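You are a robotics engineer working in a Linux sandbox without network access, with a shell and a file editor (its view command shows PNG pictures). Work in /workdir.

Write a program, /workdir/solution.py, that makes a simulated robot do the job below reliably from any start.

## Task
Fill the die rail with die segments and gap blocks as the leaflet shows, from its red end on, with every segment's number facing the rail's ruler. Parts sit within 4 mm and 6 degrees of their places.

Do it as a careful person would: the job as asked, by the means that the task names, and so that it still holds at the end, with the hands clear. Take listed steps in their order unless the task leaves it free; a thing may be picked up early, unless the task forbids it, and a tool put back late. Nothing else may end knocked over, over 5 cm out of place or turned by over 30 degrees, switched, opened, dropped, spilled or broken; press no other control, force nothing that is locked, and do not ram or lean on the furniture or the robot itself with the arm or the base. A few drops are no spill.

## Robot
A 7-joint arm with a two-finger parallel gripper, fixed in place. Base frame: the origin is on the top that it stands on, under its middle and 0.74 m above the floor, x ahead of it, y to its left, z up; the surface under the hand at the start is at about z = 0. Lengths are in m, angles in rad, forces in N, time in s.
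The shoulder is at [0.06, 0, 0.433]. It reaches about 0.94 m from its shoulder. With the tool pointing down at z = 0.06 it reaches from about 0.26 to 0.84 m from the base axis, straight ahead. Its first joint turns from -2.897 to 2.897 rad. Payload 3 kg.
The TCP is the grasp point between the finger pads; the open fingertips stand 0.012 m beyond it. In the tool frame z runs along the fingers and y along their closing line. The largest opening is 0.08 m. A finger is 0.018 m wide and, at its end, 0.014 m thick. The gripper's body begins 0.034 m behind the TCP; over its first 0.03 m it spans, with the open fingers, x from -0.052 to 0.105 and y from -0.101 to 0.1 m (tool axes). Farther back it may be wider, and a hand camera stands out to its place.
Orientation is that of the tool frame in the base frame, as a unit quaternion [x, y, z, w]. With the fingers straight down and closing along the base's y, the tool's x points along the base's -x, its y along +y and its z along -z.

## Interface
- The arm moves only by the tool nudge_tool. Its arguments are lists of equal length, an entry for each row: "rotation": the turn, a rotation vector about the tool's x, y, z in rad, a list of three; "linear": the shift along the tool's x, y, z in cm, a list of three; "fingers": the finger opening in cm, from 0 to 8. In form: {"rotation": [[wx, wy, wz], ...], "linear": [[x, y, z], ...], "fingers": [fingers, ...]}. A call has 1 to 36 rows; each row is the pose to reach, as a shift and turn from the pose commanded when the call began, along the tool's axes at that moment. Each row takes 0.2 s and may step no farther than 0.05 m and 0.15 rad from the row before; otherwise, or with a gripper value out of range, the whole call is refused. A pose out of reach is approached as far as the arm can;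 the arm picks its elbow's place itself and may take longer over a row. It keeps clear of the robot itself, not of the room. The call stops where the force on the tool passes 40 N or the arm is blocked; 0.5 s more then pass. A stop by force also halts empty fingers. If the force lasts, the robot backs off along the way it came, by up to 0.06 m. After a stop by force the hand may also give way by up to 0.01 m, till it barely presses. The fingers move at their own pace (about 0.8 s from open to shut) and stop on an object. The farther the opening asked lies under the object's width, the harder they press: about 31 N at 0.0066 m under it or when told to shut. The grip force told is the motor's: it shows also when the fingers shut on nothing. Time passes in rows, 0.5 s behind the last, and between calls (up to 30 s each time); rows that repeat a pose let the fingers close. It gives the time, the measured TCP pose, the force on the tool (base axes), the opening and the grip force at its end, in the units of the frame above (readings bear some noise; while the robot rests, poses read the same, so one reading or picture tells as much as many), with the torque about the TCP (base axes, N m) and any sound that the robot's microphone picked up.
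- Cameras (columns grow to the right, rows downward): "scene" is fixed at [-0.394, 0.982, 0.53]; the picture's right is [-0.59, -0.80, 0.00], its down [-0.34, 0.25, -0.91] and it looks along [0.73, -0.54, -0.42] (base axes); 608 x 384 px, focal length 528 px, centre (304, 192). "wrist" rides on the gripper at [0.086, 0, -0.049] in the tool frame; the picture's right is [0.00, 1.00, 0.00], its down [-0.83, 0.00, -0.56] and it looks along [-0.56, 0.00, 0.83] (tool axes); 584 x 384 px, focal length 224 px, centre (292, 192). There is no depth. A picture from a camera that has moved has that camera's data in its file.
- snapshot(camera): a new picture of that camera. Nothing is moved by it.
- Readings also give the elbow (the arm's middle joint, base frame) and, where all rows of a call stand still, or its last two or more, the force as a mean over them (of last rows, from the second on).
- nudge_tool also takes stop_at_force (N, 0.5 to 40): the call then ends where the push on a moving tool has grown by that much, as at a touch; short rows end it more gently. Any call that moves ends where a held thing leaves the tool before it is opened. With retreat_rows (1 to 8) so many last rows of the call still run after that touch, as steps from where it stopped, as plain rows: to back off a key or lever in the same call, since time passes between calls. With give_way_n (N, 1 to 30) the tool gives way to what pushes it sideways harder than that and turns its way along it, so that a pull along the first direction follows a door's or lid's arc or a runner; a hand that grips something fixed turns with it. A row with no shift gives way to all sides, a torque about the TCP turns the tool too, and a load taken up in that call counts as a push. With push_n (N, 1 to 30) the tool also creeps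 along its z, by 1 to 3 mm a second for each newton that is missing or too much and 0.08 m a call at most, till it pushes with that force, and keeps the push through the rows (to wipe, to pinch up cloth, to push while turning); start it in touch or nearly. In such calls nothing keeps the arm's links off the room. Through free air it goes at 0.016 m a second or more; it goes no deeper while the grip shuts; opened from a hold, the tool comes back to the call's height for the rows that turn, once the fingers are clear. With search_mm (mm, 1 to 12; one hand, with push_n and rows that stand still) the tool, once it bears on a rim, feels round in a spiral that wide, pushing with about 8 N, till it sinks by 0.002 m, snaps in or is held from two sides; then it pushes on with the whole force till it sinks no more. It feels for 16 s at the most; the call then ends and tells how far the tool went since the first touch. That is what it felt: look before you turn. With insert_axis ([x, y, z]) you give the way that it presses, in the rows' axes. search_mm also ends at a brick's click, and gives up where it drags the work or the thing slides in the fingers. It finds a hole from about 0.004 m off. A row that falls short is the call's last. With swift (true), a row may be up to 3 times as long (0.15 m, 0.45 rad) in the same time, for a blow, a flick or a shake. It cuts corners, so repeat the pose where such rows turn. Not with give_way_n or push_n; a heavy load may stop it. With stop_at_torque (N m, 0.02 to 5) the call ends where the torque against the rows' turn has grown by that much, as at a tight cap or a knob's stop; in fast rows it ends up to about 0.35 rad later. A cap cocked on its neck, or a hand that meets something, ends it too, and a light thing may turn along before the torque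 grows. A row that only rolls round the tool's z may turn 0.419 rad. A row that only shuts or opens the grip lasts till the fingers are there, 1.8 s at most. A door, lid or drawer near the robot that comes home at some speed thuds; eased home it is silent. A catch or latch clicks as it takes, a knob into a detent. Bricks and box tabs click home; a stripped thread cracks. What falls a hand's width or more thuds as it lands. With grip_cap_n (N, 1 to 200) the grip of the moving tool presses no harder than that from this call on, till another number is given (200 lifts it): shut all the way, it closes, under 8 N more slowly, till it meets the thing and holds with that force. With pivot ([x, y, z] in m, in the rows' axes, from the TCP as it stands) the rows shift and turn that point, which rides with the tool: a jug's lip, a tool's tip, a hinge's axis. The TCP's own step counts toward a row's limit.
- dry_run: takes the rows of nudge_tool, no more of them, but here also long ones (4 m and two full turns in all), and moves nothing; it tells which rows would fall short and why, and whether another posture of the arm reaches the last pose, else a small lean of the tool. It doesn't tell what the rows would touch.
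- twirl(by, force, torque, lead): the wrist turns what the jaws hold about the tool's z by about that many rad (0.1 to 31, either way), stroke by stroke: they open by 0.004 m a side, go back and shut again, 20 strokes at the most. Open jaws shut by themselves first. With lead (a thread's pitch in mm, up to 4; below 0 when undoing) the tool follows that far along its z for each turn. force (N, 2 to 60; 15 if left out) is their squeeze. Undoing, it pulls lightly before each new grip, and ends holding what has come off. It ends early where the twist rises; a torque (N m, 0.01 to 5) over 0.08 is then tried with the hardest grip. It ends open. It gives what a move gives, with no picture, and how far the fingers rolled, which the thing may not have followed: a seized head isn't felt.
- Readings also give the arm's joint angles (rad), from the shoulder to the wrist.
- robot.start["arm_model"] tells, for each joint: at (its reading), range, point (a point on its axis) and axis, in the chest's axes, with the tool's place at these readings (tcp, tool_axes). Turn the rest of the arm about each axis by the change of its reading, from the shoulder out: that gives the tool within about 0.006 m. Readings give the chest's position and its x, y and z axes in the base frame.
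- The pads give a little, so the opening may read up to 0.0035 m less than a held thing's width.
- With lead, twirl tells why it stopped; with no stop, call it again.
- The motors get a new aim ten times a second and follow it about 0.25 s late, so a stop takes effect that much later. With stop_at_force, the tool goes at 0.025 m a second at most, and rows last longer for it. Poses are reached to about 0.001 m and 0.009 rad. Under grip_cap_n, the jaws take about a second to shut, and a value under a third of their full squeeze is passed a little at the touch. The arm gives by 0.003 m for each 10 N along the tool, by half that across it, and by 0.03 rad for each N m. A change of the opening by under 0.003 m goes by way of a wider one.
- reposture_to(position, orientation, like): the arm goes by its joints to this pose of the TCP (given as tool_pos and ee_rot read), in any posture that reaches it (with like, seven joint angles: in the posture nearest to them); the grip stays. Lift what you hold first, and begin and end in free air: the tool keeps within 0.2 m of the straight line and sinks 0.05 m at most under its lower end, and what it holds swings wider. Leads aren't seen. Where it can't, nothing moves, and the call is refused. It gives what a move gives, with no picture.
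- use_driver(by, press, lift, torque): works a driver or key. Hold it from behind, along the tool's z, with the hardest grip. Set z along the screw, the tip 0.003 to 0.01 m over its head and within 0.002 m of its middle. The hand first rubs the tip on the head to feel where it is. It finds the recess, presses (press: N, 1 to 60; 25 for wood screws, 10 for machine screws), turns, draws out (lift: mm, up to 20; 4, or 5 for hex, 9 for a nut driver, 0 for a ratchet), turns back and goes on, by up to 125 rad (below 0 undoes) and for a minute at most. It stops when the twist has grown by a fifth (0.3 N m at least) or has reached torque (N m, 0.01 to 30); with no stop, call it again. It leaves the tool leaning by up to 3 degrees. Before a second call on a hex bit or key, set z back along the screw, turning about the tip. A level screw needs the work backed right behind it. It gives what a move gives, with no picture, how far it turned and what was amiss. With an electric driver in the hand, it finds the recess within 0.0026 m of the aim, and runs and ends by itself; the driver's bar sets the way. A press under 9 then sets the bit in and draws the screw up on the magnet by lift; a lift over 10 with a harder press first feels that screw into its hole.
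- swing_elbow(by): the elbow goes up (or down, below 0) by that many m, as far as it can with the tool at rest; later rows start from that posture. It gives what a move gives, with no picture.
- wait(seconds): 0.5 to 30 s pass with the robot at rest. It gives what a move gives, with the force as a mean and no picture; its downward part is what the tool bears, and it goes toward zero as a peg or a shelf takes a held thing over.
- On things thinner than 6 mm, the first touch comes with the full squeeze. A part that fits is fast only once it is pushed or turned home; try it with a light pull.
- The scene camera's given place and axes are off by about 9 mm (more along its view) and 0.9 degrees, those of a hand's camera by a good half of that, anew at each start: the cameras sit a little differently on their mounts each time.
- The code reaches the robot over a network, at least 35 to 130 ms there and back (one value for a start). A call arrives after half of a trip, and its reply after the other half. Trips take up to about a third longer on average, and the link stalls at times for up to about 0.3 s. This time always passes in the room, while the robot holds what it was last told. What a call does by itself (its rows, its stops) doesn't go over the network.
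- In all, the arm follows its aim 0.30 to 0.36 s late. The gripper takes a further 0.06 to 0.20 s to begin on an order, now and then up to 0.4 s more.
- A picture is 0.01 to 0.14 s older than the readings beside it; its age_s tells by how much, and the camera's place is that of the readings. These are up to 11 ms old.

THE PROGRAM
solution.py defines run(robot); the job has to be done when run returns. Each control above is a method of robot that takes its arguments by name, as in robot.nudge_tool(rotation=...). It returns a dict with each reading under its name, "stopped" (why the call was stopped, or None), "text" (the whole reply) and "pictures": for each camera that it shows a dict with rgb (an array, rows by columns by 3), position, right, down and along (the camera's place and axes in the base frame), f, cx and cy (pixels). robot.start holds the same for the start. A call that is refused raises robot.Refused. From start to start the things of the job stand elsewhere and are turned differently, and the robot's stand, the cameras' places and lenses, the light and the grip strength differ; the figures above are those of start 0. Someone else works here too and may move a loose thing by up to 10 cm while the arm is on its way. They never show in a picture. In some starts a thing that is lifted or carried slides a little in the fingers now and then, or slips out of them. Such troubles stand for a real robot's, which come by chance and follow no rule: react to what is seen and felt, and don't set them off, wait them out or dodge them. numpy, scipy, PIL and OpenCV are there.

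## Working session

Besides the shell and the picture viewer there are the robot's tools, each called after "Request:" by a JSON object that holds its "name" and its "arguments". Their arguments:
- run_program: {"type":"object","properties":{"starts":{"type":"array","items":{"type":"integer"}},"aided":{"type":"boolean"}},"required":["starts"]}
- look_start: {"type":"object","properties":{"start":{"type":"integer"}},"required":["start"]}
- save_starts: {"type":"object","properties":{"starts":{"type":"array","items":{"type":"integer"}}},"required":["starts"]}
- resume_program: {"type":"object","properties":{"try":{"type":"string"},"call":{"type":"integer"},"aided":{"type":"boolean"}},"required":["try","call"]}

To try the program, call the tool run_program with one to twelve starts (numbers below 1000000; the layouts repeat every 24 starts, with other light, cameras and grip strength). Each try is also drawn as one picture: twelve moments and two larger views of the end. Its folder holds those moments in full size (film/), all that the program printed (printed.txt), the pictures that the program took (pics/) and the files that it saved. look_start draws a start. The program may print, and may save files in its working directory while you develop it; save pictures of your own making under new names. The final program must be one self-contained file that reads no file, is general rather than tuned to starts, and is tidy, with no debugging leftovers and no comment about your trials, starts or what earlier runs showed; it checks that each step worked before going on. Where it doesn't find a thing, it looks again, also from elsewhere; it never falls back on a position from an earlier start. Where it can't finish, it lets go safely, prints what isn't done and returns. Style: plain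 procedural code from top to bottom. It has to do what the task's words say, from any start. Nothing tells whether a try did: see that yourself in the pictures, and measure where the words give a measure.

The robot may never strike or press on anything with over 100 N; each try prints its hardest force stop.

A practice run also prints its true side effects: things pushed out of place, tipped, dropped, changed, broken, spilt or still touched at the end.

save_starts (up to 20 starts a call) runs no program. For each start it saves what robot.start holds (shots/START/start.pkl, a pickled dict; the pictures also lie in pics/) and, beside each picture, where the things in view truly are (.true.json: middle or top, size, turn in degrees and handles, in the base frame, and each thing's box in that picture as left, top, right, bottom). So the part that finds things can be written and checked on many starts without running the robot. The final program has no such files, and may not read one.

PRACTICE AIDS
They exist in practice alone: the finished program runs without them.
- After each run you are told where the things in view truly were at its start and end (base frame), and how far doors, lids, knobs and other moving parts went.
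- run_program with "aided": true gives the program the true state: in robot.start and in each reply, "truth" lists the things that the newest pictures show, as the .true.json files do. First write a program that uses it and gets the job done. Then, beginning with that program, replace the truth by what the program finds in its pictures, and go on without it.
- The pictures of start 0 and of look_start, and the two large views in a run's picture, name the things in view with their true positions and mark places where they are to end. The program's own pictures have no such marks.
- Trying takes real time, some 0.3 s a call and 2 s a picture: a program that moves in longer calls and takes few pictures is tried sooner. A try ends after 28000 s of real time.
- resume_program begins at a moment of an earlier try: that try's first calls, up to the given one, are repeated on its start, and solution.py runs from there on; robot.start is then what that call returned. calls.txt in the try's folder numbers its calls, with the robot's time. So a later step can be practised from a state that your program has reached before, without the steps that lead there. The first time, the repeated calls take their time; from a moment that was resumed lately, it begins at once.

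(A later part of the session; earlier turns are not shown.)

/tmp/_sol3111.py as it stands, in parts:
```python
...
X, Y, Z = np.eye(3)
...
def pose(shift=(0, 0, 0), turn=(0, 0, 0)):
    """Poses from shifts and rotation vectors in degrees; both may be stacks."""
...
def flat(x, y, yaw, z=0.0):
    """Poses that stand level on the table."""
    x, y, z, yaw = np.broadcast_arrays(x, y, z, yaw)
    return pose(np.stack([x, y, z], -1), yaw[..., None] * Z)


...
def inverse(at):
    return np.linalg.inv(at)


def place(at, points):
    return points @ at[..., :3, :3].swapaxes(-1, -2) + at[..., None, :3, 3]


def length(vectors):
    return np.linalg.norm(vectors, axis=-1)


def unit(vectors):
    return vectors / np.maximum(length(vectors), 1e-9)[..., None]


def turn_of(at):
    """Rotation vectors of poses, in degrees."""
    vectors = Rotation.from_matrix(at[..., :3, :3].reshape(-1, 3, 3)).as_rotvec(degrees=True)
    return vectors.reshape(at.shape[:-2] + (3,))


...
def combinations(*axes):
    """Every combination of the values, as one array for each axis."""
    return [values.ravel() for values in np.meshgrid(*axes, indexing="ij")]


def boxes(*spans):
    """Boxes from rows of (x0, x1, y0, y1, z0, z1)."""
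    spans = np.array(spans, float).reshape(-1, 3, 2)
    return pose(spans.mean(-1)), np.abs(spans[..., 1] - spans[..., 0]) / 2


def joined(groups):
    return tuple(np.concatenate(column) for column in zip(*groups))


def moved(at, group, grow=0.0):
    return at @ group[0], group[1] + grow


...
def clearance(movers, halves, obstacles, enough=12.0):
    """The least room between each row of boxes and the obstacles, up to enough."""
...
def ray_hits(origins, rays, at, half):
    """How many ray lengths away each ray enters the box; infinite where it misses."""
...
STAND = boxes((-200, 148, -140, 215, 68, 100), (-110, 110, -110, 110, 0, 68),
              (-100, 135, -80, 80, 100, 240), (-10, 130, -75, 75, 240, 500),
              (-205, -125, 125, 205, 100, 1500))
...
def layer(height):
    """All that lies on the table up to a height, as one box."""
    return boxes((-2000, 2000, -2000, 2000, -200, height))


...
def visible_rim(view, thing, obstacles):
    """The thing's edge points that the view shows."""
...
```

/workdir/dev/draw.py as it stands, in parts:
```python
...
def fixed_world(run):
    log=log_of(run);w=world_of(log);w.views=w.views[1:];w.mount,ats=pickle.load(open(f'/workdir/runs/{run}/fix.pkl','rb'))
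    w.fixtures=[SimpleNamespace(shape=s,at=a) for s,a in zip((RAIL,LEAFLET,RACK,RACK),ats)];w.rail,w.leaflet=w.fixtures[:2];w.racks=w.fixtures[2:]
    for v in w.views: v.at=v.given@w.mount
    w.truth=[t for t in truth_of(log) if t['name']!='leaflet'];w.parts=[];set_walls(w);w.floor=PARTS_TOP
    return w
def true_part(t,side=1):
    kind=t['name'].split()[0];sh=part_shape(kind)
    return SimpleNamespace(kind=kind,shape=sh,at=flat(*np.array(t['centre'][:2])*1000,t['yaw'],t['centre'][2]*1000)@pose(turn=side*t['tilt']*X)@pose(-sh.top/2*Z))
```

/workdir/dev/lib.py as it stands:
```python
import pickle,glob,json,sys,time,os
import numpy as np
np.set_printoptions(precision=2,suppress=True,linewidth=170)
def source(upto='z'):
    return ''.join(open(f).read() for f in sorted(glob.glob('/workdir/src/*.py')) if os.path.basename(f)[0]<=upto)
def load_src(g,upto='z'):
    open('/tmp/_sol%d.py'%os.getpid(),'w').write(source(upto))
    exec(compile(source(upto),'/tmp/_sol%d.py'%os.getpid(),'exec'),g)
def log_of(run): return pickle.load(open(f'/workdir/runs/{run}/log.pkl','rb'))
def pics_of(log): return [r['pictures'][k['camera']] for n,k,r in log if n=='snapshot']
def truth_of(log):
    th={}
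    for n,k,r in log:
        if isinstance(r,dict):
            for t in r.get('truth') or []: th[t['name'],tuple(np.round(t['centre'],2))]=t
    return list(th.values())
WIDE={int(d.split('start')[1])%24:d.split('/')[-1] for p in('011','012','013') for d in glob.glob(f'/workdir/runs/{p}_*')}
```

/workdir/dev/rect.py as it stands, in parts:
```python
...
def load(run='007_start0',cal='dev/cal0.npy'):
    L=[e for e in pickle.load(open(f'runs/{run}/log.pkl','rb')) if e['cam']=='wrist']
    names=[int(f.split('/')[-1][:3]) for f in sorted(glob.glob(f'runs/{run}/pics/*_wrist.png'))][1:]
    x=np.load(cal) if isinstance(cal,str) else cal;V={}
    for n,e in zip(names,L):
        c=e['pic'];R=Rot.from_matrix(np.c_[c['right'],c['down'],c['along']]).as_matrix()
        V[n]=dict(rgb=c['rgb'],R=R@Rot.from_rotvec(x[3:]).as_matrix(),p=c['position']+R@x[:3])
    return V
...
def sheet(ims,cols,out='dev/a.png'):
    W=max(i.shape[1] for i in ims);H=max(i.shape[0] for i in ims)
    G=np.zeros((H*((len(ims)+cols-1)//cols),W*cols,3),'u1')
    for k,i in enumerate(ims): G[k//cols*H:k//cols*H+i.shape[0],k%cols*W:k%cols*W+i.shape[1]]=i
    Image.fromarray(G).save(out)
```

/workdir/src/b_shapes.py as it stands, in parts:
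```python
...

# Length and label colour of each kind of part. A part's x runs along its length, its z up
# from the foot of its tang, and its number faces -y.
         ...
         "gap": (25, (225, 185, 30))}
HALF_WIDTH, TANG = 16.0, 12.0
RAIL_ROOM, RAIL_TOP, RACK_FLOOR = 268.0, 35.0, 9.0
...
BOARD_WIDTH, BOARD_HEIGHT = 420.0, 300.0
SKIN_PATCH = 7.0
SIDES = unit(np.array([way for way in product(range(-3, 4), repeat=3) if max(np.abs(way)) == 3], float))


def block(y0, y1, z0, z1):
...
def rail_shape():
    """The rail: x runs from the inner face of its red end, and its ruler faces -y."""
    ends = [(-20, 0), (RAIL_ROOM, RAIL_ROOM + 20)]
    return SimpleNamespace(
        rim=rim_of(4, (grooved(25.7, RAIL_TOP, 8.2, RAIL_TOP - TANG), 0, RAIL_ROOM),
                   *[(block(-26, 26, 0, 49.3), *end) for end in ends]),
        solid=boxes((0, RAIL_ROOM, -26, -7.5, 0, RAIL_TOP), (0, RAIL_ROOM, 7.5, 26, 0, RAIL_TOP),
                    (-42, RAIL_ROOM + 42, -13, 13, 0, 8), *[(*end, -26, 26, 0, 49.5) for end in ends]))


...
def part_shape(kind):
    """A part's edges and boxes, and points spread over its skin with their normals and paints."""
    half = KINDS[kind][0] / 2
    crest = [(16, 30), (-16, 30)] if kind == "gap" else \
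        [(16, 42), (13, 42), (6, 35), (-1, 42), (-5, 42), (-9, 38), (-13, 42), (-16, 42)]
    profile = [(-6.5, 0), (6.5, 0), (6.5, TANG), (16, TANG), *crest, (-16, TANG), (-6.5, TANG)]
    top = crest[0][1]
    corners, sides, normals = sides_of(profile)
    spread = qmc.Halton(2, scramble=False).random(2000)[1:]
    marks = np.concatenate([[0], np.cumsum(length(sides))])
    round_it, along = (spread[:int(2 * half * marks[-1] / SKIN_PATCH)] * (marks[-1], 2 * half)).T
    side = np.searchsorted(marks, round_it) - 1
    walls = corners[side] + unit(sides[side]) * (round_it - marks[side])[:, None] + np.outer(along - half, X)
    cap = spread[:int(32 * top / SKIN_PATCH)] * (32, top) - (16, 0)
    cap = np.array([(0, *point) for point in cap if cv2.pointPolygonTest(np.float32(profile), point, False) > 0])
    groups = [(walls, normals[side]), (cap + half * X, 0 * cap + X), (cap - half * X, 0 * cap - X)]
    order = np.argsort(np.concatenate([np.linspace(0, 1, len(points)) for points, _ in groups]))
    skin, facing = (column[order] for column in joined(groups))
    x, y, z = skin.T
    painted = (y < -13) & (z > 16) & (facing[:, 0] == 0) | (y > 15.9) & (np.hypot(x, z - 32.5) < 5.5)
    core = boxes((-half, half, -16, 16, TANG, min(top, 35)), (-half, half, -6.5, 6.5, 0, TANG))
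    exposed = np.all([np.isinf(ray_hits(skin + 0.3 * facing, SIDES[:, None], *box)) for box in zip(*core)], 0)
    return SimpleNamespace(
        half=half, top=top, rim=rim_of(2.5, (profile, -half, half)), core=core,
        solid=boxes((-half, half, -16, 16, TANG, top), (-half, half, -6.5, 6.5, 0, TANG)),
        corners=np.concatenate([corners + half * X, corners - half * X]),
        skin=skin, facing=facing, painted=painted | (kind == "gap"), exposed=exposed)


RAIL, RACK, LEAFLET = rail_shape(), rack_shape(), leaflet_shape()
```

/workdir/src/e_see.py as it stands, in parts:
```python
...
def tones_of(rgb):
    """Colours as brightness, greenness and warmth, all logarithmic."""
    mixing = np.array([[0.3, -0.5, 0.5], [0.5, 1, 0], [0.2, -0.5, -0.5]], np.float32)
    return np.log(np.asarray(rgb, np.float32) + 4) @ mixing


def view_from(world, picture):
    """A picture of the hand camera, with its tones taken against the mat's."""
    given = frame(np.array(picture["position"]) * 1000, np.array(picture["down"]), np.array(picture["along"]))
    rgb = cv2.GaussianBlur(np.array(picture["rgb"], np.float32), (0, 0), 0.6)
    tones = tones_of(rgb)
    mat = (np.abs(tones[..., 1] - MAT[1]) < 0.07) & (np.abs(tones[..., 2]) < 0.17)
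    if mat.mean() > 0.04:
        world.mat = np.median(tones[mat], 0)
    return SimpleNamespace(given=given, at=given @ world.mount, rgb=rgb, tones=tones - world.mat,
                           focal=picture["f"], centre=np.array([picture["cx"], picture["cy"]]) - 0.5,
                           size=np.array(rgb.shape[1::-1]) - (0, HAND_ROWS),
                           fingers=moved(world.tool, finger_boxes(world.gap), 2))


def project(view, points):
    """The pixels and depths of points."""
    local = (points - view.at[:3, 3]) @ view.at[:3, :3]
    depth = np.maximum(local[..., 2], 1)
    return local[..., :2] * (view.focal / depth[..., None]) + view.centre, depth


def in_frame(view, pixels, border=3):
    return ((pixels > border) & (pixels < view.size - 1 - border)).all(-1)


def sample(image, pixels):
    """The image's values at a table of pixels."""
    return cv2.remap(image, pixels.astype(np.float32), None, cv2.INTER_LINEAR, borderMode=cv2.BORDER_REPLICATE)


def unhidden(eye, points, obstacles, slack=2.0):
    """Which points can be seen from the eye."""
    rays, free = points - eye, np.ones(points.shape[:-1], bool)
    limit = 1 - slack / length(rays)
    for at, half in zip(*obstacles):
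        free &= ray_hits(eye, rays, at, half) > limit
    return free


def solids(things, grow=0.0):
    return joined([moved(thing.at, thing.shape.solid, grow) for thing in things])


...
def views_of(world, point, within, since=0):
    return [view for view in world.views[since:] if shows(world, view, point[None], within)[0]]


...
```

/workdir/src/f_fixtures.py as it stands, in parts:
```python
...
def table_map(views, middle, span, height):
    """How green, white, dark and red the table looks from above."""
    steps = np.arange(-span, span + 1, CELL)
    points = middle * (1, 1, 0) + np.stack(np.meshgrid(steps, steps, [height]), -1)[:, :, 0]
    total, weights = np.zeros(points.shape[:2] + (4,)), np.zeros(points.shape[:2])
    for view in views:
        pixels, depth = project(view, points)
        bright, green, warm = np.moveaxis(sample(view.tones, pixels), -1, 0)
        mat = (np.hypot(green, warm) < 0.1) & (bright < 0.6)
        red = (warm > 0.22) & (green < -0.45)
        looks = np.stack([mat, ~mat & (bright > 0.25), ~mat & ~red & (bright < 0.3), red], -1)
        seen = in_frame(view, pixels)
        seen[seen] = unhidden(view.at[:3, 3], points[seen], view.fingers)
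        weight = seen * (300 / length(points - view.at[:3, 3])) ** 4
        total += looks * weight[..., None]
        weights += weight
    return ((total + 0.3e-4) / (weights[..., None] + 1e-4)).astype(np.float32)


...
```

```bash
cd /workdir; python - <<'E'
import pickle,numpy as np
np.set_printoptions(precision=2,suppress=True,linewidth=170)
D=pickle.load(open('dev/tones.pkl','rb'))
for k in sorted(D):
    if len(D[k])>10: print('%-13s %5d'%(k,len(D[k])),*[np.percentile(D[k][:,i],[3,25,50,75,97]) for i in range(3)])
import cv2
def scat(keys,ax,rng):
    im=np.full((450,450,3),255,'u1')
    cols=[(0,150,0),(100,100,100),(255,0,0),(0,0,255),(255,0,255),(0,200,200),(255,150,0),(0,0,0)]
    for k,c in zip(keys,cols):
        T=D[k][np.random.permutation(len(D[k]))[:1200]]
        for t in T:
            u=[int((t[a]-r[0])/(r[1]-r[0])*450) for a,r in zip(ax,rng)];cv2.circle(im,(u[0],449-u[1]),1,c,-1)
    for i,(k,c) in enumerate(zip(keys,cols)): cv2.putText(im,k,(5,15+14*i),0,.45,c)
    return im
import sys;sys.path.insert(0,'dev')
from rect import sheet
a=['mat near','steel end','steel top','steel back','rack top','rail top','rail side']
b=['steel end','steel top','black label','white label','black dot','white dot','white strip','black strip']
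sheet([scat(a,(1,0),((-.4,.1),(-2,1.5))),scat(a,(1,2),((-.4,.1),(-.15,.2))),scat(b,(1,0),((-.4,.1),(-2,1.5)))],3)
E
```

```text
black dot        55 [-1.39 -1.33 -1.08 -0.99 -0.48] [-0.22 -0.17 -0.14 -0.08 -0.03] [-0.02  0.03  0.04  0.06  0.09]
black label     305 [-1.92 -1.4  -1.07 -0.93 -0.5 ] [-0.23 -0.18 -0.15 -0.12 -0.08] [0.02 0.06 0.07 0.09 0.11]
black strip     170 [-0.5  -0.26 -0.03  0.16  0.71] [-0.26 -0.25 -0.23 -0.23 -0.18] [0.03 0.05 0.05 0.06 0.07]
blue dot         60 [-1.39 -0.79 -0.68 -0.56 -0.36] [-0.24 -0.23 -0.2  -0.16 -0.11] [-0.66 -0.55 -0.48 -0.43 -0.35]
blue label      360 [-1.33 -0.92 -0.77 -0.62 -0.43] [-0.3  -0.25 -0.23 -0.21 -0.18] [-0.59 -0.51 -0.45 -0.36 -0.17]
blue strip      286 [-0.11  0.1   0.23  0.4   0.87] [-0.33 -0.32 -0.31 -0.29 -0.26] [-0.4  -0.26 -0.2  -0.12 -0.  ]
gap side       2694 [-0.6  -0.24 -0.15 -0.07  0.18] [0.2  0.32 0.39 0.45 0.54] [0.62 0.77 0.84 0.89 1.02]
gap top        6050 [0.4  0.57 0.66 0.75 0.96] [0.13 0.19 0.25 0.31 0.38] [0.43 0.61 0.66 0.75 0.85]
green dot        60 [-0.85 -0.71 -0.47 -0.3  -0.08] [0.14 0.25 0.33 0.45 0.5 ] [-0.02  0.02  0.04  0.06  0.08]
green label     235 [-0.82 -0.71 -0.56 -0.45 -0.23] [0.12 0.29 0.36 0.41 0.47] [-0.01  0.02  0.04  0.05  0.07]
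green strip     143 [0.03 0.24 0.32 0.39 0.82] [-0.18 -0.07  0.06  0.11  0.21] [0.02 0.03 0.04 0.05 0.06]
mat near       8193 [-0.82 -0.37 -0.19 -0.05  0.15] [-0.03 -0.01 -0.    0.01  0.04] [-0.02 -0.01 -0.    0.01  0.02]
orange dot       18 [-0.47 -0.45 -0.36 -0.34 -0.29] [-0.21 -0.13 -0.1  -0.06  0.09] [0.46 0.73 0.79 0.85 1.07]
orange label    141 [-0.69 -0.4  -0.31 -0.2  -0.04] [-0.25 -0.18 -0.13 -0.09 -0.03] [0.5  0.64 0.76 0.82 0.91]
orange strip     35 [0.19 0.32 0.42 0.54 0.68] [-0.32 -0.29 -0.27 -0.26 -0.21] [0.18 0.32 0.43 0.51 0.57]
pink dot         72 [-0.38 -0.11 -0.01  0.07  0.14] [-0.53 -0.51 -0.49 -0.47 -0.39] [0.18 0.22 0.23 0.24 0.25]
pink label      612 [-0.1   0.    0.09  0.17  0.35] [-0.58 -0.53 -0.52 -0.51 -0.47] [0.19 0.2  0.22 0.24 0.24]
pink strip      385 [0.33 0.5  0.62 0.71 0.79] [-0.5  -0.46 -0.42 -0.39 -0.35] [0.11 0.14 0.15 0.17 0.2 ]
purple dot       24 [-1.07 -0.88 -0.7  -0.65 -0.58] [-0.76 -0.73 -0.68 -0.64 -0.58] [-0.12 -0.11 -0.09 -0.08 -0.06]
purple label    432 [-1.02 -0.76 -0.63 -0.5  -0.17] [-0.77 -0.72 -0.66 -0.56 -0.39] [-0.12 -0.09 -0.07 -0.05  0.  ]
purple strip    104 [-0.12  0.07  0.17  0.31  0.67] [-0.65 -0.56 -0.51 -0.42 -0.31] [-0.08 -0.06 -0.05 -0.02  0.01]
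rack groove     193 [0.02 0.42 0.57 0.7  0.9 ] [-0.22 -0.22 -0.22 -0.21 -0.21] [0.06 0.07 0.07 0.08 0.09]
rack side       589 [-0.54 -0.22 -0.03  0.13  0.38] [-0.21 -0.2  -0.18 -0.17 -0.15] [0.05 0.08 0.09 0.1  0.14]
rack top       1933 [0.57 0.84 0.94 1.02 1.22] [-0.24 -0.22 -0.22 -0.21 -0.21] [0.03 0.06 0.07 0.08 0.08]
rail side       383 [-1.95 -1.63 -1.41 -1.17 -0.54] [-0.17 -0.08 -0.04  0.    0.06] [-0.06 -0.02 -0.    0.02  0.06]
rail top       2064 [-0.66 -0.39 -0.22 -0.02  0.32] [-0.31 -0.29 -0.28 -0.28 -0.27] [-0.    0.02  0.03  0.04  0.06]
red dot          73 [-1.04 -0.87 -0.74 -0.44 -0.19] [-0.81 -0.68 -0.63 -0.56 -0.46] [0.35 0.48 0.63 0.68 0.78]
red label       341 [-1.21 -1.03 -0.89 -0.8  -0.64] [-0.76 -0.72 -0.68 -0.6  -0.4 ] [0.37 0.61 0.69 0.75 0.78]
red strip       302 [-0.19 -0.    0.13  0.31  0.62] [-0.62 -0.56 -0.5  -0.42 -0.33] [0.13 0.26 0.36 0.42 0.49]
ruler            53 [-0.07  0.16  0.27  0.32  0.39] [-0.23 -0.22 -0.21 -0.2  -0.19] [0.02 0.04 0.05 0.07 0.09]
steel back     3789 [-0.92 -0.52 -0.34 -0.1   0.34] [-0.24 -0.22 -0.1  -0.06 -0.01] [-0.    0.01  0.03  0.08  0.09]
steel end      9919 [-0.8  -0.5  -0.33  0.05  0.47] [-0.24 -0.22 -0.09 -0.05 -0.01] [0.   0.02 0.04 0.08 0.09]
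steel top     29813 [-0.49 -0.19  0.01  0.31  0.89] [-0.28 -0.26 -0.25 -0.25 -0.23] [0.03 0.05 0.06 0.07 0.09]
teal dot         30 [-0.57 -0.52 -0.4  -0.33 -0.31] [0.03 0.07 0.1  0.16 0.22] [-0.39 -0.32 -0.26 -0.23 -0.17]
teal label       19 [-0.31 -0.3  -0.27 -0.22 -0.09] [-0.09 -0.06 -0.01  0.08  0.1 ] [-0.25 -0.19 -0.12 -0.08 -0.04]
teal strip       72 [0.03 0.22 0.35 0.48 0.77] [-0.18 -0.11 -0.06 -0.02  0.05] [-0.24 -0.17 -0.13 -0.07 -0.02]
white dot        24 [-0.29  0.01  0.12  0.18  0.62] [-0.23 -0.22 -0.18 -0.15 -0.13] [0.04 0.06 0.08 0.09 0.11]
white label     170 [-0.19  0.13  0.23  0.39  0.52] [-0.22 -0.2  -0.19 -0.18 -0.16] [0.05 0.05 0.07 0.08 0.09]
white strip      83 [0.46 0.75 0.88 0.96 1.11] [-0.24 -0.23 -0.22 -0.22 -0.2 ] [0.02 0.05 0.06 0.06 0.07]
```

View /workdir/dev/a.png

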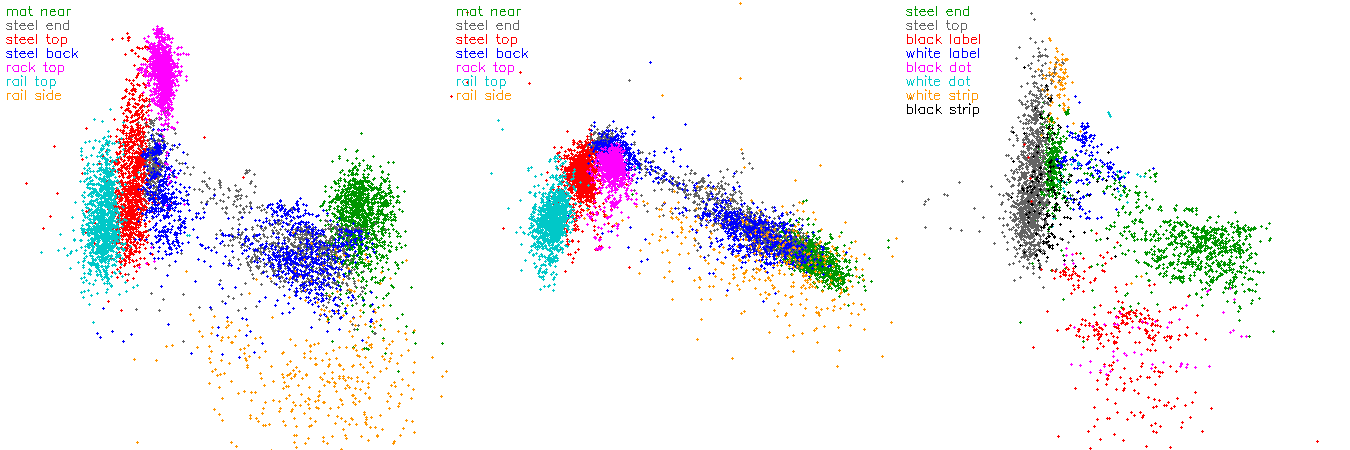

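```bash
cd /workdir; python - <<'E'
import re
s=open('src/b_shapes.py').read()
a=s.index('# Length and label');b=s.index('HALF_WIDTH, TANG')
s=s[:a]+'''# Length and label tone (see tones_of) of each kind of part. A part's x runs along its length,
# its z up from the foot of its tang, and its number faces -y.
KINDS = {"orange": (15, (-0.3, -0.12, 0.77)), "teal": (18, (-0.4, 0.08, -0.25)),
         "white": (20, (0.25, -0.19, 0.07)), "purple": (25, (-0.65, -0.67, -0.08)),
         "green": (30, (-0.55, 0.35, 0.04)), "black": (35, (-1.15, -0.15, 0.06)),
         "blue": (40, (-0.75, -0.22, -0.46)), "pink": (45, (0.07, -0.51, 0.22)),
         "red": (50, (-0.85, -0.67, 0.67)), "gap": (25, (-0.15, 0.37, 0.82))}
'''+s[b:]
s=s.replace('''    return SimpleNamespace(
        half=half, top=top, rim''','''    corners = np.concatenate([corners + half * X, corners - half * X])
    rests = pose(turn=RESTING) @ pose(-0.55 * top * Z)
    return SimpleNamespace(
        half=half, top=top, rim''')
s=s.replace('''corners=np.concatenate([corners + half * X, corners - half * X]),
''','''corners=corners, rests=pose(-place(rests, corners)[..., 2].min(1, keepdims=True) * Z) @ rests,
''')
s=s.replace('''SKIN_PATCH = 7.0
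''','''SKIN_PATCH = 7.0
# The turns in which a part can rest: upright, on a side, leaning, on its crest or on an end.
RESTING = np.array([angle * X for angle in (0, 90, -90, 49, -49, 180)] + [90 * Y, -90 * Y])
''')
open('src/b_shapes.py','w').write(s)
s=open('src/e_see.py').read()
s=s.replace("rgb=rgb, tones=tones - world.mat,","rgb=rgb, mat=world.mat,")
s=s.replace('''def unhidden(''','''def tones_at(view, pixels):
    return tones_of(sample(view.rgb, pixels)) - view.mat


def unhidden(''')
s=s.replace('''"""A picture of the hand camera, with its tones taken against the mat's."""''','''"""A picture of the hand camera, with the tone that the mat has in it."""''')
open('src/e_see.py','w').write(s)
s=open('src/f_fixtures.py').read()
s=s.replace("sample(view.tones, pixels)","tones_at(view, pixels)")
open('src/f_fixtures.py','w').write(s)
E
cat > src/g_parts.py <<'E'


# ---------------------------------------------------------------- loose parts

# Tones against the mat's, each as a mean and a spread.
MAT_TONE = (-0.2, 0, 0), (0.3, 0.022, 0.016)
STEEL_TONE = (0.05, -0.24, 0.065), (0.45, 0.03, 0.025)
MIRROR_TONE = (-0.45, -0.085, 0.03), (0.28, 0.045, 0.02)
RACK_TONE = (0.9, -0.22, 0.07), (0.22, 0.02, 0.02)
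RAIL_TONE = (-0.2, -0.28, 0.03), (0.35, 0.022, 0.02)
SHADE_TONE = (-1.4, -0.05, 0), (0.4, 0.08, 0.05)
UPWARD_LIGHT, STRAY = 0.85, 3.0


def likeness(tones, mean, spread):
    return np.exp(-0.5 * (((tones - np.float32(mean)) / np.float32(spread)) ** 2).sum(-1)) / np.prod(spread)


def paint_likeness(tones, kind, light):
    """How like a kind's paint the tones are, be it pure or blurred with the steel round it."""
    paint, grey = np.array(KINDS[kind][1]) + light * X, np.array(STEEL_TONE[0])
    spread = 0.035 + 0.1 * length((paint - grey)[1:])
    pale = paint + (0, 0.4, 0.4) * (grey - paint)
    return sum(share * likeness(tones, mean, (0.3, spread, spread)) for share, mean in ((0.6, paint), (0.3, pale)))


def evidence(world, view, pixels, known):
    """How much better than the bench a part would explain a table of pixels.

    There is a layer for a part's sides and one for its top: first for steel, then for each
    paint. The depth at which something known hides the rest comes with it."""
    eye, tones = view.at[:3, 3], tones_at(view, pixels)
    rays = np.insert((pixels - view.centre) / view.focal, 2, 1, -1) @ view.at[:3, :3].T
    groups = [layer(0), solids(world.racks, 1), moved(world.rail.at, RAIL.solid, 1),
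              joined([STAND, view.fingers, solids(known + [world.leaflet], 2), moved(world.rail.at, RED_END)])]
    depths = np.array([np.min([ray_hits(eye, rays, *box) for box in zip(*group)], 0) for group in groups])
    behind, depth = depths.argmin(0), np.minimum(depths.min(0), 1e4)
    height = eye[2] + depth * rays[..., 2]
    steel, mirror = likeness(tones, *STEEL_TONE), likeness(tones, *MIRROR_TONE)
    bare = np.choose(behind, [0, likeness(tones, *RACK_TONE) + steel * np.where(height > 21.9, 0.03, 1),
                              likeness(tones, *RAIL_TONE) + likeness(tones, *SHADE_TONE) + steel, 0])
    bare += likeness(tones, *MAT_TONE) + 0.3 * mirror * (behind > 0)
    layers = [(steel + mirror) / 2, steel]
    layers += [paint_likeness(tones, kind, light) + 0.02 * steel for kind in KINDS for light in (0, UPWARD_LIGHT)]
    usable = (behind < 3) & in_frame(view, pixels, 0)
    return np.log((np.array(layers) + STRAY) / (bare + STRAY)) * usable, depth


def patch_of(world, view, spot, known):
    """The evidence in the piece of a picture round a spot."""
    middle, depth = project(view, spot)
    pitch = max(view.focal / depth, 0.7)
    steps = np.arange(-70, 71) * pitch
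    layers, depths = evidence(world, view, middle + np.stack(np.meshgrid(steps, steps), -1), known)
    return SimpleNamespace(view=view, corner=middle + steps[0], pitch=pitch, weight=min(200 / depth, 1.3),
                           layers=layers.astype(np.float32), depths=depths)


def match(kind, ats, patches, count):
    """The evidence for a part at each of the poses, and the area that it stems from."""
    shape = part_shape(kind)
    facing, count = shape.facing[:count], min(count, len(shape.skin))
    points = place(ats, shape.skin[:count])
    layer_of = shape.painted[:count] * (2 + 2 * list(KINDS).index(kind)) + (ats[:, 2, :3] @ facing.T > 0.5)
    total, area = np.zeros((2, len(ats)))
    for patch in patches:
        toward = np.einsum("nij,ni->nj", ats[:, :3, :3], unit(patch.view.at[:3, 3] - points.mean(1)))
        pixels, depth = project(patch.view, points)
        column, row = np.moveaxis(np.clip((pixels - patch.corner) / patch.pitch + 0.5, 0, 140).astype(int), -1, 0)
        weight = np.maximum(toward @ facing.T, 0) * shape.exposed[(toward @ SIDES.T).argmax(1), :count]
        weight *= (depth < patch.depths[row, column] + 4) * patch.weight
        total += (weight * patch.layers[layer_of, row, column]).sum(1)
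        area += weight.sum(1)
    scale = SKIN_PATCH * len(shape.skin) / count
    return total * scale, area * scale


def resting_poses(world, kind, spot):
    """The poses in which a part may rest near a spot: on the mat, on a fixture or in its groove."""
    yaw, dx, dy = combinations(np.arange(0, 360, 20.0), (-8, 0, 8), (-8, 0, 8))
    levels, slotted = [0], []
    for fixture, floor, top in [(rack, RACK_FLOOR, 21) for rack in world.racks] + [(world.rail, RAIL_TOP - TANG, RAIL_TOP)]:
        if clearance(pose(spot * (1, 1, 0) + top * Z)[None, None], np.zeros(3), solids([fixture]))[0] < 8:
            along, turn = combinations(place(inverse(fixture.at), spot[None])[0, 0] + np.arange(-16, 17, 4), (0.0, 180))
            levels.append(top)
            slotted.append(fixture.at @ flat(along, 0, turn, floor))
    loose = [flat(spot[0] + dx, spot[1] + dy, yaw, level) @ rest for level in levels for rest in part_shape(kind).rests]
    return loose + slotted


def best_poses(kind, ats, patches):
    """Improve poses by shifts and turns on the table; gives them with their evidence."""
    moves = np.concatenate([np.eye(3), -np.eye(3), np.zeros((1, 3))]) * (1, 1, 2)
    for step, count in ((4, 150), (4, 150), (3, 150), (3, 300), (2, 300), (2, 300), (1.4, 600), (1, 600), (1, 600)):
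        middles = pose(place(ats, 22 * Z[None])[:, 0])[:, None]
        tried = middles @ flat(*(moves * step).T) @ inverse(middles) @ ats[:, None]
        scores = match(kind, tried.reshape(-1, 4, 4), patches, count)[0].reshape(len(ats), -1)
        ats = tried[np.arange(len(ats)), scores.argmax(1)]
    return ats, scores.max(1)


def guesses(world, spot, views, known):
    """Parts that may lie at a spot, the likeliest first."""
    patches = [patch_of(world, view, spot, known) for view in views]
    rough = []
    for kind in KINDS:
        for ats in resting_poses(world, kind, spot):
            scores = match(kind, ats, patches, 70)[0]
            rough += [(scores[index], kind, ats[index]) for index in np.argsort(-scores)[:3]]
    rough = sorted(rough, key=lambda entry: -entry[0])[:45]
    found = []
    for kind in dict.fromkeys(entry[1] for entry in rough):
        ats = np.array([at for _, other, at in rough if other == kind])
        ats = np.concatenate([ats, ats[:2] @ pose(turn=180 * Z) * (ats[:2, 2, 2] > 0.9)[:, None, None] + ats[:2] * (ats[:2, 2, 2] <= 0.9)[:, None, None]])
        for at, score in zip(*best_poses(kind, ats, patches)):
            found.append(SimpleNamespace(kind=kind, shape=part_shape(kind), at=at, score=score))
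    return sorted(found, key=lambda part: -part.score), patches
E
python - <<'E'
s=open('/workdir/src/b_shapes.py').read()
s+='RED_END = boxes((-22, 2, -28, 28, 0, 52))\n'
open('/workdir/src/b_shapes.py','w').write(s)
E
cat > dev/t_id.py <<'E'
from lib import *
load_src(globals());exec(open('dev/draw.py').read())
def differs(a,b):
    if a.kind!=b.kind: return True
    d=inverse(a.at)@b.at;t=length(turn_of(d))
    if a.kind=='gap': t=min(t,length(turn_of(d@pose(turn=180*Z))))
    return t>35
rng=np.random.default_rng(0)
for d in sorted(glob.glob('runs/'+sys.argv[1])):
    w=fixed_world(d[5:]);out=[];t0=time.time()
    for t in w.truth:
        c=np.array(t['centre'])*1000;spot=c+np.r_[rng.normal(0,4,2),0]
        V=views_of(w,c,260)
        V=sorted(V,key=lambda v:length(v.at[:3,3]-c))[:int(sys.argv[2])]
        if len(V)<2: continue
        G,P=guesses(w,spot,V,[]);g=G[0];r=next((x for x in G if differs(x,g)),None)
        cands=[true_part(t,s) for s in (1,-1)]
        ok=any(not differs(x,g) for x in cands);cen=place(g.at,g.shape.top/2*Z[None])[0]
        sc,ar=match(g.kind,g.at[None],P,2000)
        m=(g.score-r.score)/g.score if r else 1
        if not ok or m<0.08 or length(cen-c)>3: print(d[5:],t['name'][:6],round(t['tilt']),len(V),'OK ' if ok else 'BAD',g.kind,'err %.1f'%length(cen-c),'mean %.1f'%(sc/ar)[0],'margin %.2f'%m,r and r.kind,r and round(length(turn_of(inverse(g.at)@r.at))))
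        out.append((sc/ar)[0])
    print(d[5:],np.array(out).round(1),'%.1f s each'%((time.time()-t0)/len(out)))
E
export OMP_NUM_THREADS=1 OPENBLAS_NUM_THREADS=1; (python dev/t_id.py '01[45]_start[46]*' 3 > /tmp/o1 2>&1 & python dev/t_id.py '01[45]_start[58]*' 3 >/tmp/o2 2>&1; wait; cat /tmp/o1 /tmp/o2)
```

```text
014_start48 [4.4 4.4 2.4 3.6 4.1 3.9 2.8 3.  5.1 2.4 1.9] 2.2 s each
015_start49 green  90 3 OK  green err 0.5 mean 3.3 margin 0.06 green 175
015_start49 black  90 3 OK  black err 0.7 mean 5.5 margin 0.06 blue 2
015_start49 [3.5 5.  2.9 4.6 3.9 3.3 2.8 3.2 5.5 1.4 1.4] 2.1 s each
015_start65 red di 90 2 BAD red err 10.8 mean 4.6 margin 0.02 pink 4
015_start65 green  0 2 BAD white err 4.2 mean 3.9 margin 0.03 teal 0
015_start65 purple 0 3 BAD red err 19.2 mean 2.5 margin 0.02 black 143
015_start65 black  0 3 OK  black err 0.7 mean 5.1 margin 0.01 black 171
015_start65 teal d 0 2 BAD black err 12.3 mean 0.8 margin 0.05 black 72
015_start65 [4.6 4.9 2.8 3.7 4.1 3.9 2.6 2.5 5.1 1.5 0.8] 1.7 s each
015_start69 red di 0 3 OK  red err 0.7 mean 2.3 margin 0.04 pink 2
015_start69 white  0 3 OK  white err 0.2 mean 3.8 margin 0.06 white 180
015_start69 blue d 48 3 OK  blue err 0.8 mean 3.4 margin 0.05 blue 176
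015_start69 orange 0 2 OK  orange err 0.4 mean 5.0 margin 0.08 teal 0
015_start69 teal d 0 2 BAD black err 9.1 mean 1.0 margin 0.01 black 139
015_start69 [2.3 3.8 2.8 3.4 5.  3.2 2.7 4.  2.6 2.6 1. ] 1.7 s each
014_start50 blue d 0 2 OK  blue err 2.2 mean 4.3 margin 0.05 black 0
014_start50 black  0 3 BAD black err 4.0 mean 2.8 margin 0.04 purple 92
014_start50 teal d 0 3 OK  teal err 1.0 mean 1.3 margin 0.05 white 1
014_start50 [4.1 3.3 2.9 4.3 2.9 4.4 2.9 4.8 2.8 2.4 1.3] 2.2 s each
015_start51 red di 0 2 BAD pink err 1.6 mean 4.2 margin 0.02 pink 179
015_start51 white  0 3 BAD teal err 2.6 mean 4.1 margin 0.00 white 0
015_start51 green  0 2 BAD black err 7.9 mean 4.5 margin 0.01 black 174
015_start51 teal d 0 3 OK  teal err 0.9 mean 1.9 margin 0.02 white 5
015_start51 [4.2 4.1 2.8 2.9 3.8 4.5 2.7 4.4 4.7 1.9 2.6] 1.9 s each
015_start52 red di 0 3 OK  red err 0.7 mean 4.8 margin 0.07 red 54
015_start52 white  0 2 BAD white err 1.3 mean 5.2 margin 0.01 purple 91
015_start52 black  0 3 BAD green err 2.3 mean 3.5 margin 0.01 purple 0
015_start52 teal d 0 3 OK  teal err 1.0 mean 1.0 margin 0.03 white 0
015_start52 [4.8 5.2 2.6 5.5 2.8 4.5 3.  4.4 3.5 1.9 1. ] 1.9 s each
015_start53 red di 90 3 OK  red err 0.6 mean 3.6 margin 0.02 red 180
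015_start53 white  0 3 OK  white err 0.6 mean 4.9 margin 0.07 white 180
015_start53 blue d 0 3 OK  blue err 1.1 mean 4.0 margin 0.08 black 2
015_start53 orange 0 2 OK  orange err 0.7 mean 4.8 margin 0.07 teal 0
015_start53 purple 0 3 OK  purple err 0.8 mean 3.1 margin 0.08 white 3
015_start53 black  0 3 OK  black err 0.6 mean 4.8 margin 0.06 black 89
015_start53 teal d 0 2 BAD red err 15.5 mean 0.8 margin 0.00 black 20
015_start53 [3.6 4.9 2.7 4.  4.8 4.  2.9 3.1 4.8 1.9 0.8] 2.0 s each
015_start54 red di 0 3 OK  red err 0.4 mean 4.1 margin 0.05 pink 0
015_start54 blue d 0 3 BAD black err 2.7 mean 4.2 margin 0.08 black 172
015_start54 black  0 3 BAD black err 5.0 mean 2.3 margin 0.05 green 175
015_start54 teal d 0 3 BAD white err 1.1 mean 0.8 margin 0.04 green 180
015_start54 [4.1 3.9 2.7 4.2 3.5 3.4 2.7 3.9 2.3 0.8 2.6] 1.6 s each
015_start55 red di 0 3 OK  red err 1.8 mean 4.2 margin 0.07 pink 2
015_start55 white  0 3 OK  white err 0.2 mean 3.4 margin 0.05 white 178
015_start55 blue d 0 2 OK  blue err 2.5 mean 4.1 margin 0.06 black 1
015_start55 green  0 2 BAD black err 3.0 mean 3.2 margin 0.00 green 6
015_start55 gap bl 0 2 OK  gap err 0.4 mean 2.9 margin 0.07 gap 90
015_start55 pink d 0 3 OK  pink err 0.5 mean 2.0 margin 0.06 black 49
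015_start55 teal d 0 2 BAD teal err 29.8 mean 1.8 margin 0.68 white 133
015_start55 [4.2 3.4 2.7 4.1 3.4 3.2 2.9 3.7 4.6 2.  1.8] 1.5 s each
015_start56 red di 0 2 BAD pink err 2.8 mean 4.2 margin 0.03 red 7
015_start56 white  90 3 BAD white err 1.9 mean 4.8 margin 0.05 white 180
015_start56 [4.2 4.8 2.7 4.5 3.8 3.3 2.9 4.6 4.  1.2 1.5] 2.0 s each
015_start57 red di 0 2 BAD red err 2.5 mean 4.2 margin 0.00 pink 3
015_start57 purple 0 3 OK  purple err 0.5 mean 3.2 margin 0.04 white 0
015_start57 pink d 0 3 BAD red err 9.2 mean 1.1 margin 0.02 pink 158
015_start57 [4.2 5.1 2.8 3.8 3.2 3.3 2.7 3.2 3.6 1.1 1. ] 1.9 s each
015_start59 purple 0 2 BAD purple err 3.5 mean 3.6 margin 0.00 purple 50
015_start59 teal d 0 2 OK  teal err 1.1 mean 1.5 margin 0.04 white 2
015_start59 [4.5 3.1 2.8 4.3 2.6 4.  2.7 3.6 4.5 2.1 1.5] 1.8 s each
015_start82 red di 0 2 OK  red err 0.6 mean 4.5 margin 0.05 pink 1
015_start82 blue d 0 2 OK  blue err 1.2 mean 4.6 margin 0.04 black 2
015_start82 teal d 0 3 OK  teal err 0.5 mean 1.5 margin 0.08 white 4
015_start82 [4.5 4.3 3.  4.6 3.4 3.8 2.9 4.8 4.7 1.4 1.5] 1.7 s each
```

```bash
cd /workdir; cat >> dev/draw.py <<'E'
def crop(view,things,c,half=45,size=220,obst=None):
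    m,dp=project(view,c);r=half*view.focal/dp;s=size/(2*r)
    M=np.array([[s,0,size/2-s*m[0]],[0,s,size/2-s*m[1]]])
    im=cv2.warpAffine((255*(np.clip(getattr(view,'raw',view.rgb),0,255)/255)**.7).astype('u1'),M,(size,size),flags=cv2.INTER_CUBIC)
    for t in things:
        rim=visible_rim(view,t,solids([t],-.6) if obst is None else obst)
        if len(rim):
            for u in project(view,place(t.at,rim[:,0]))[0]:
                q=M@np.r_[u,1];cv2.circle(im,(int(round(q[0])),int(round(q[1]))),0,(255,0,255),-1)
    return im
def differs(a,b):
    if a.kind!=b.kind: return True
    d=inverse(a.at)@b.at;t=length(turn_of(d))
    if a.kind=='gap': t=min(t,length(turn_of(d@pose(turn=180*Z))))
    return t>35
E
cat > dev/t_id2.py <<'E'
from lib import *
load_src(globals());exec(open('dev/draw.py').read())
from rect import sheet
rng=np.random.default_rng(0);ims=[]
for a in sys.argv[1:]:
    run,nm=a.split(':');w=fixed_world(glob.glob('runs/01[45]_start'+run)[0][5:])
    t=[t for t in w.truth if t['name'].startswith(nm)][0]
    c=np.array(t['centre'])*1000;V=sorted(views_of(w,c,260),key=lambda v:length(v.at[:3,3]-c))[:3]
    G,P=guesses(w,c+[3,-3,0],V,[]);g=G[0]
    ats,sc=best_poses(true_part(t).kind,np.array([true_part(t,s).at for s in(1,-1)]),P)
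    print(a,g.kind,round(g.score),'true',sc.round(),[(x.kind,round(x.score)) for x in G[1:5]])
    for k in range(3):
        if k<len(V):
            e=np.clip(P[k].layers[0][25:116,25:116]*16+128,0,255).astype('u1')
            ims+=[crop(V[k],[g],c),cv2.cvtColor(cv2.resize(e,(220,220),interpolation=0),cv2.COLOR_GRAY2RGB)]
        else: ims+=[np.zeros((220,220,3),'u1')]*2
sheet(ims,6)
E
python dev/t_id2.py 65:green 50:black 51:red 51:green 54:blue 52:black
```

```text
65:green white 8788 true [9354. 9354.] [('teal', 8445), ('white', 8228), ('white', 8215), ('teal', 8051)]
50:black black 17154 true [17347. 17347.] [('green', 17100), ('black', 16526), ('purple', 16396), ('black', 16390)]
51:red pink 18032 true [20267. 20267.] [('pink', 17527), ('pink', 17524), ('red', 17424), ('red', 17424)]
51:green red 17254 true [16034. 16034.] [('red', 17254), ('red', 17131), ('blue', 17076), ('pink', 17056)]
54:blue black 21081 true [21235. 21235.] [('black', 19707), ('green', 19443), ('green', 19443), ('green', 19443)]
52:black black 20117 true [20106. 20106.] [('purple', 19737), ('purple', 19726), ('white', 19715), ('teal', 19213)]
```

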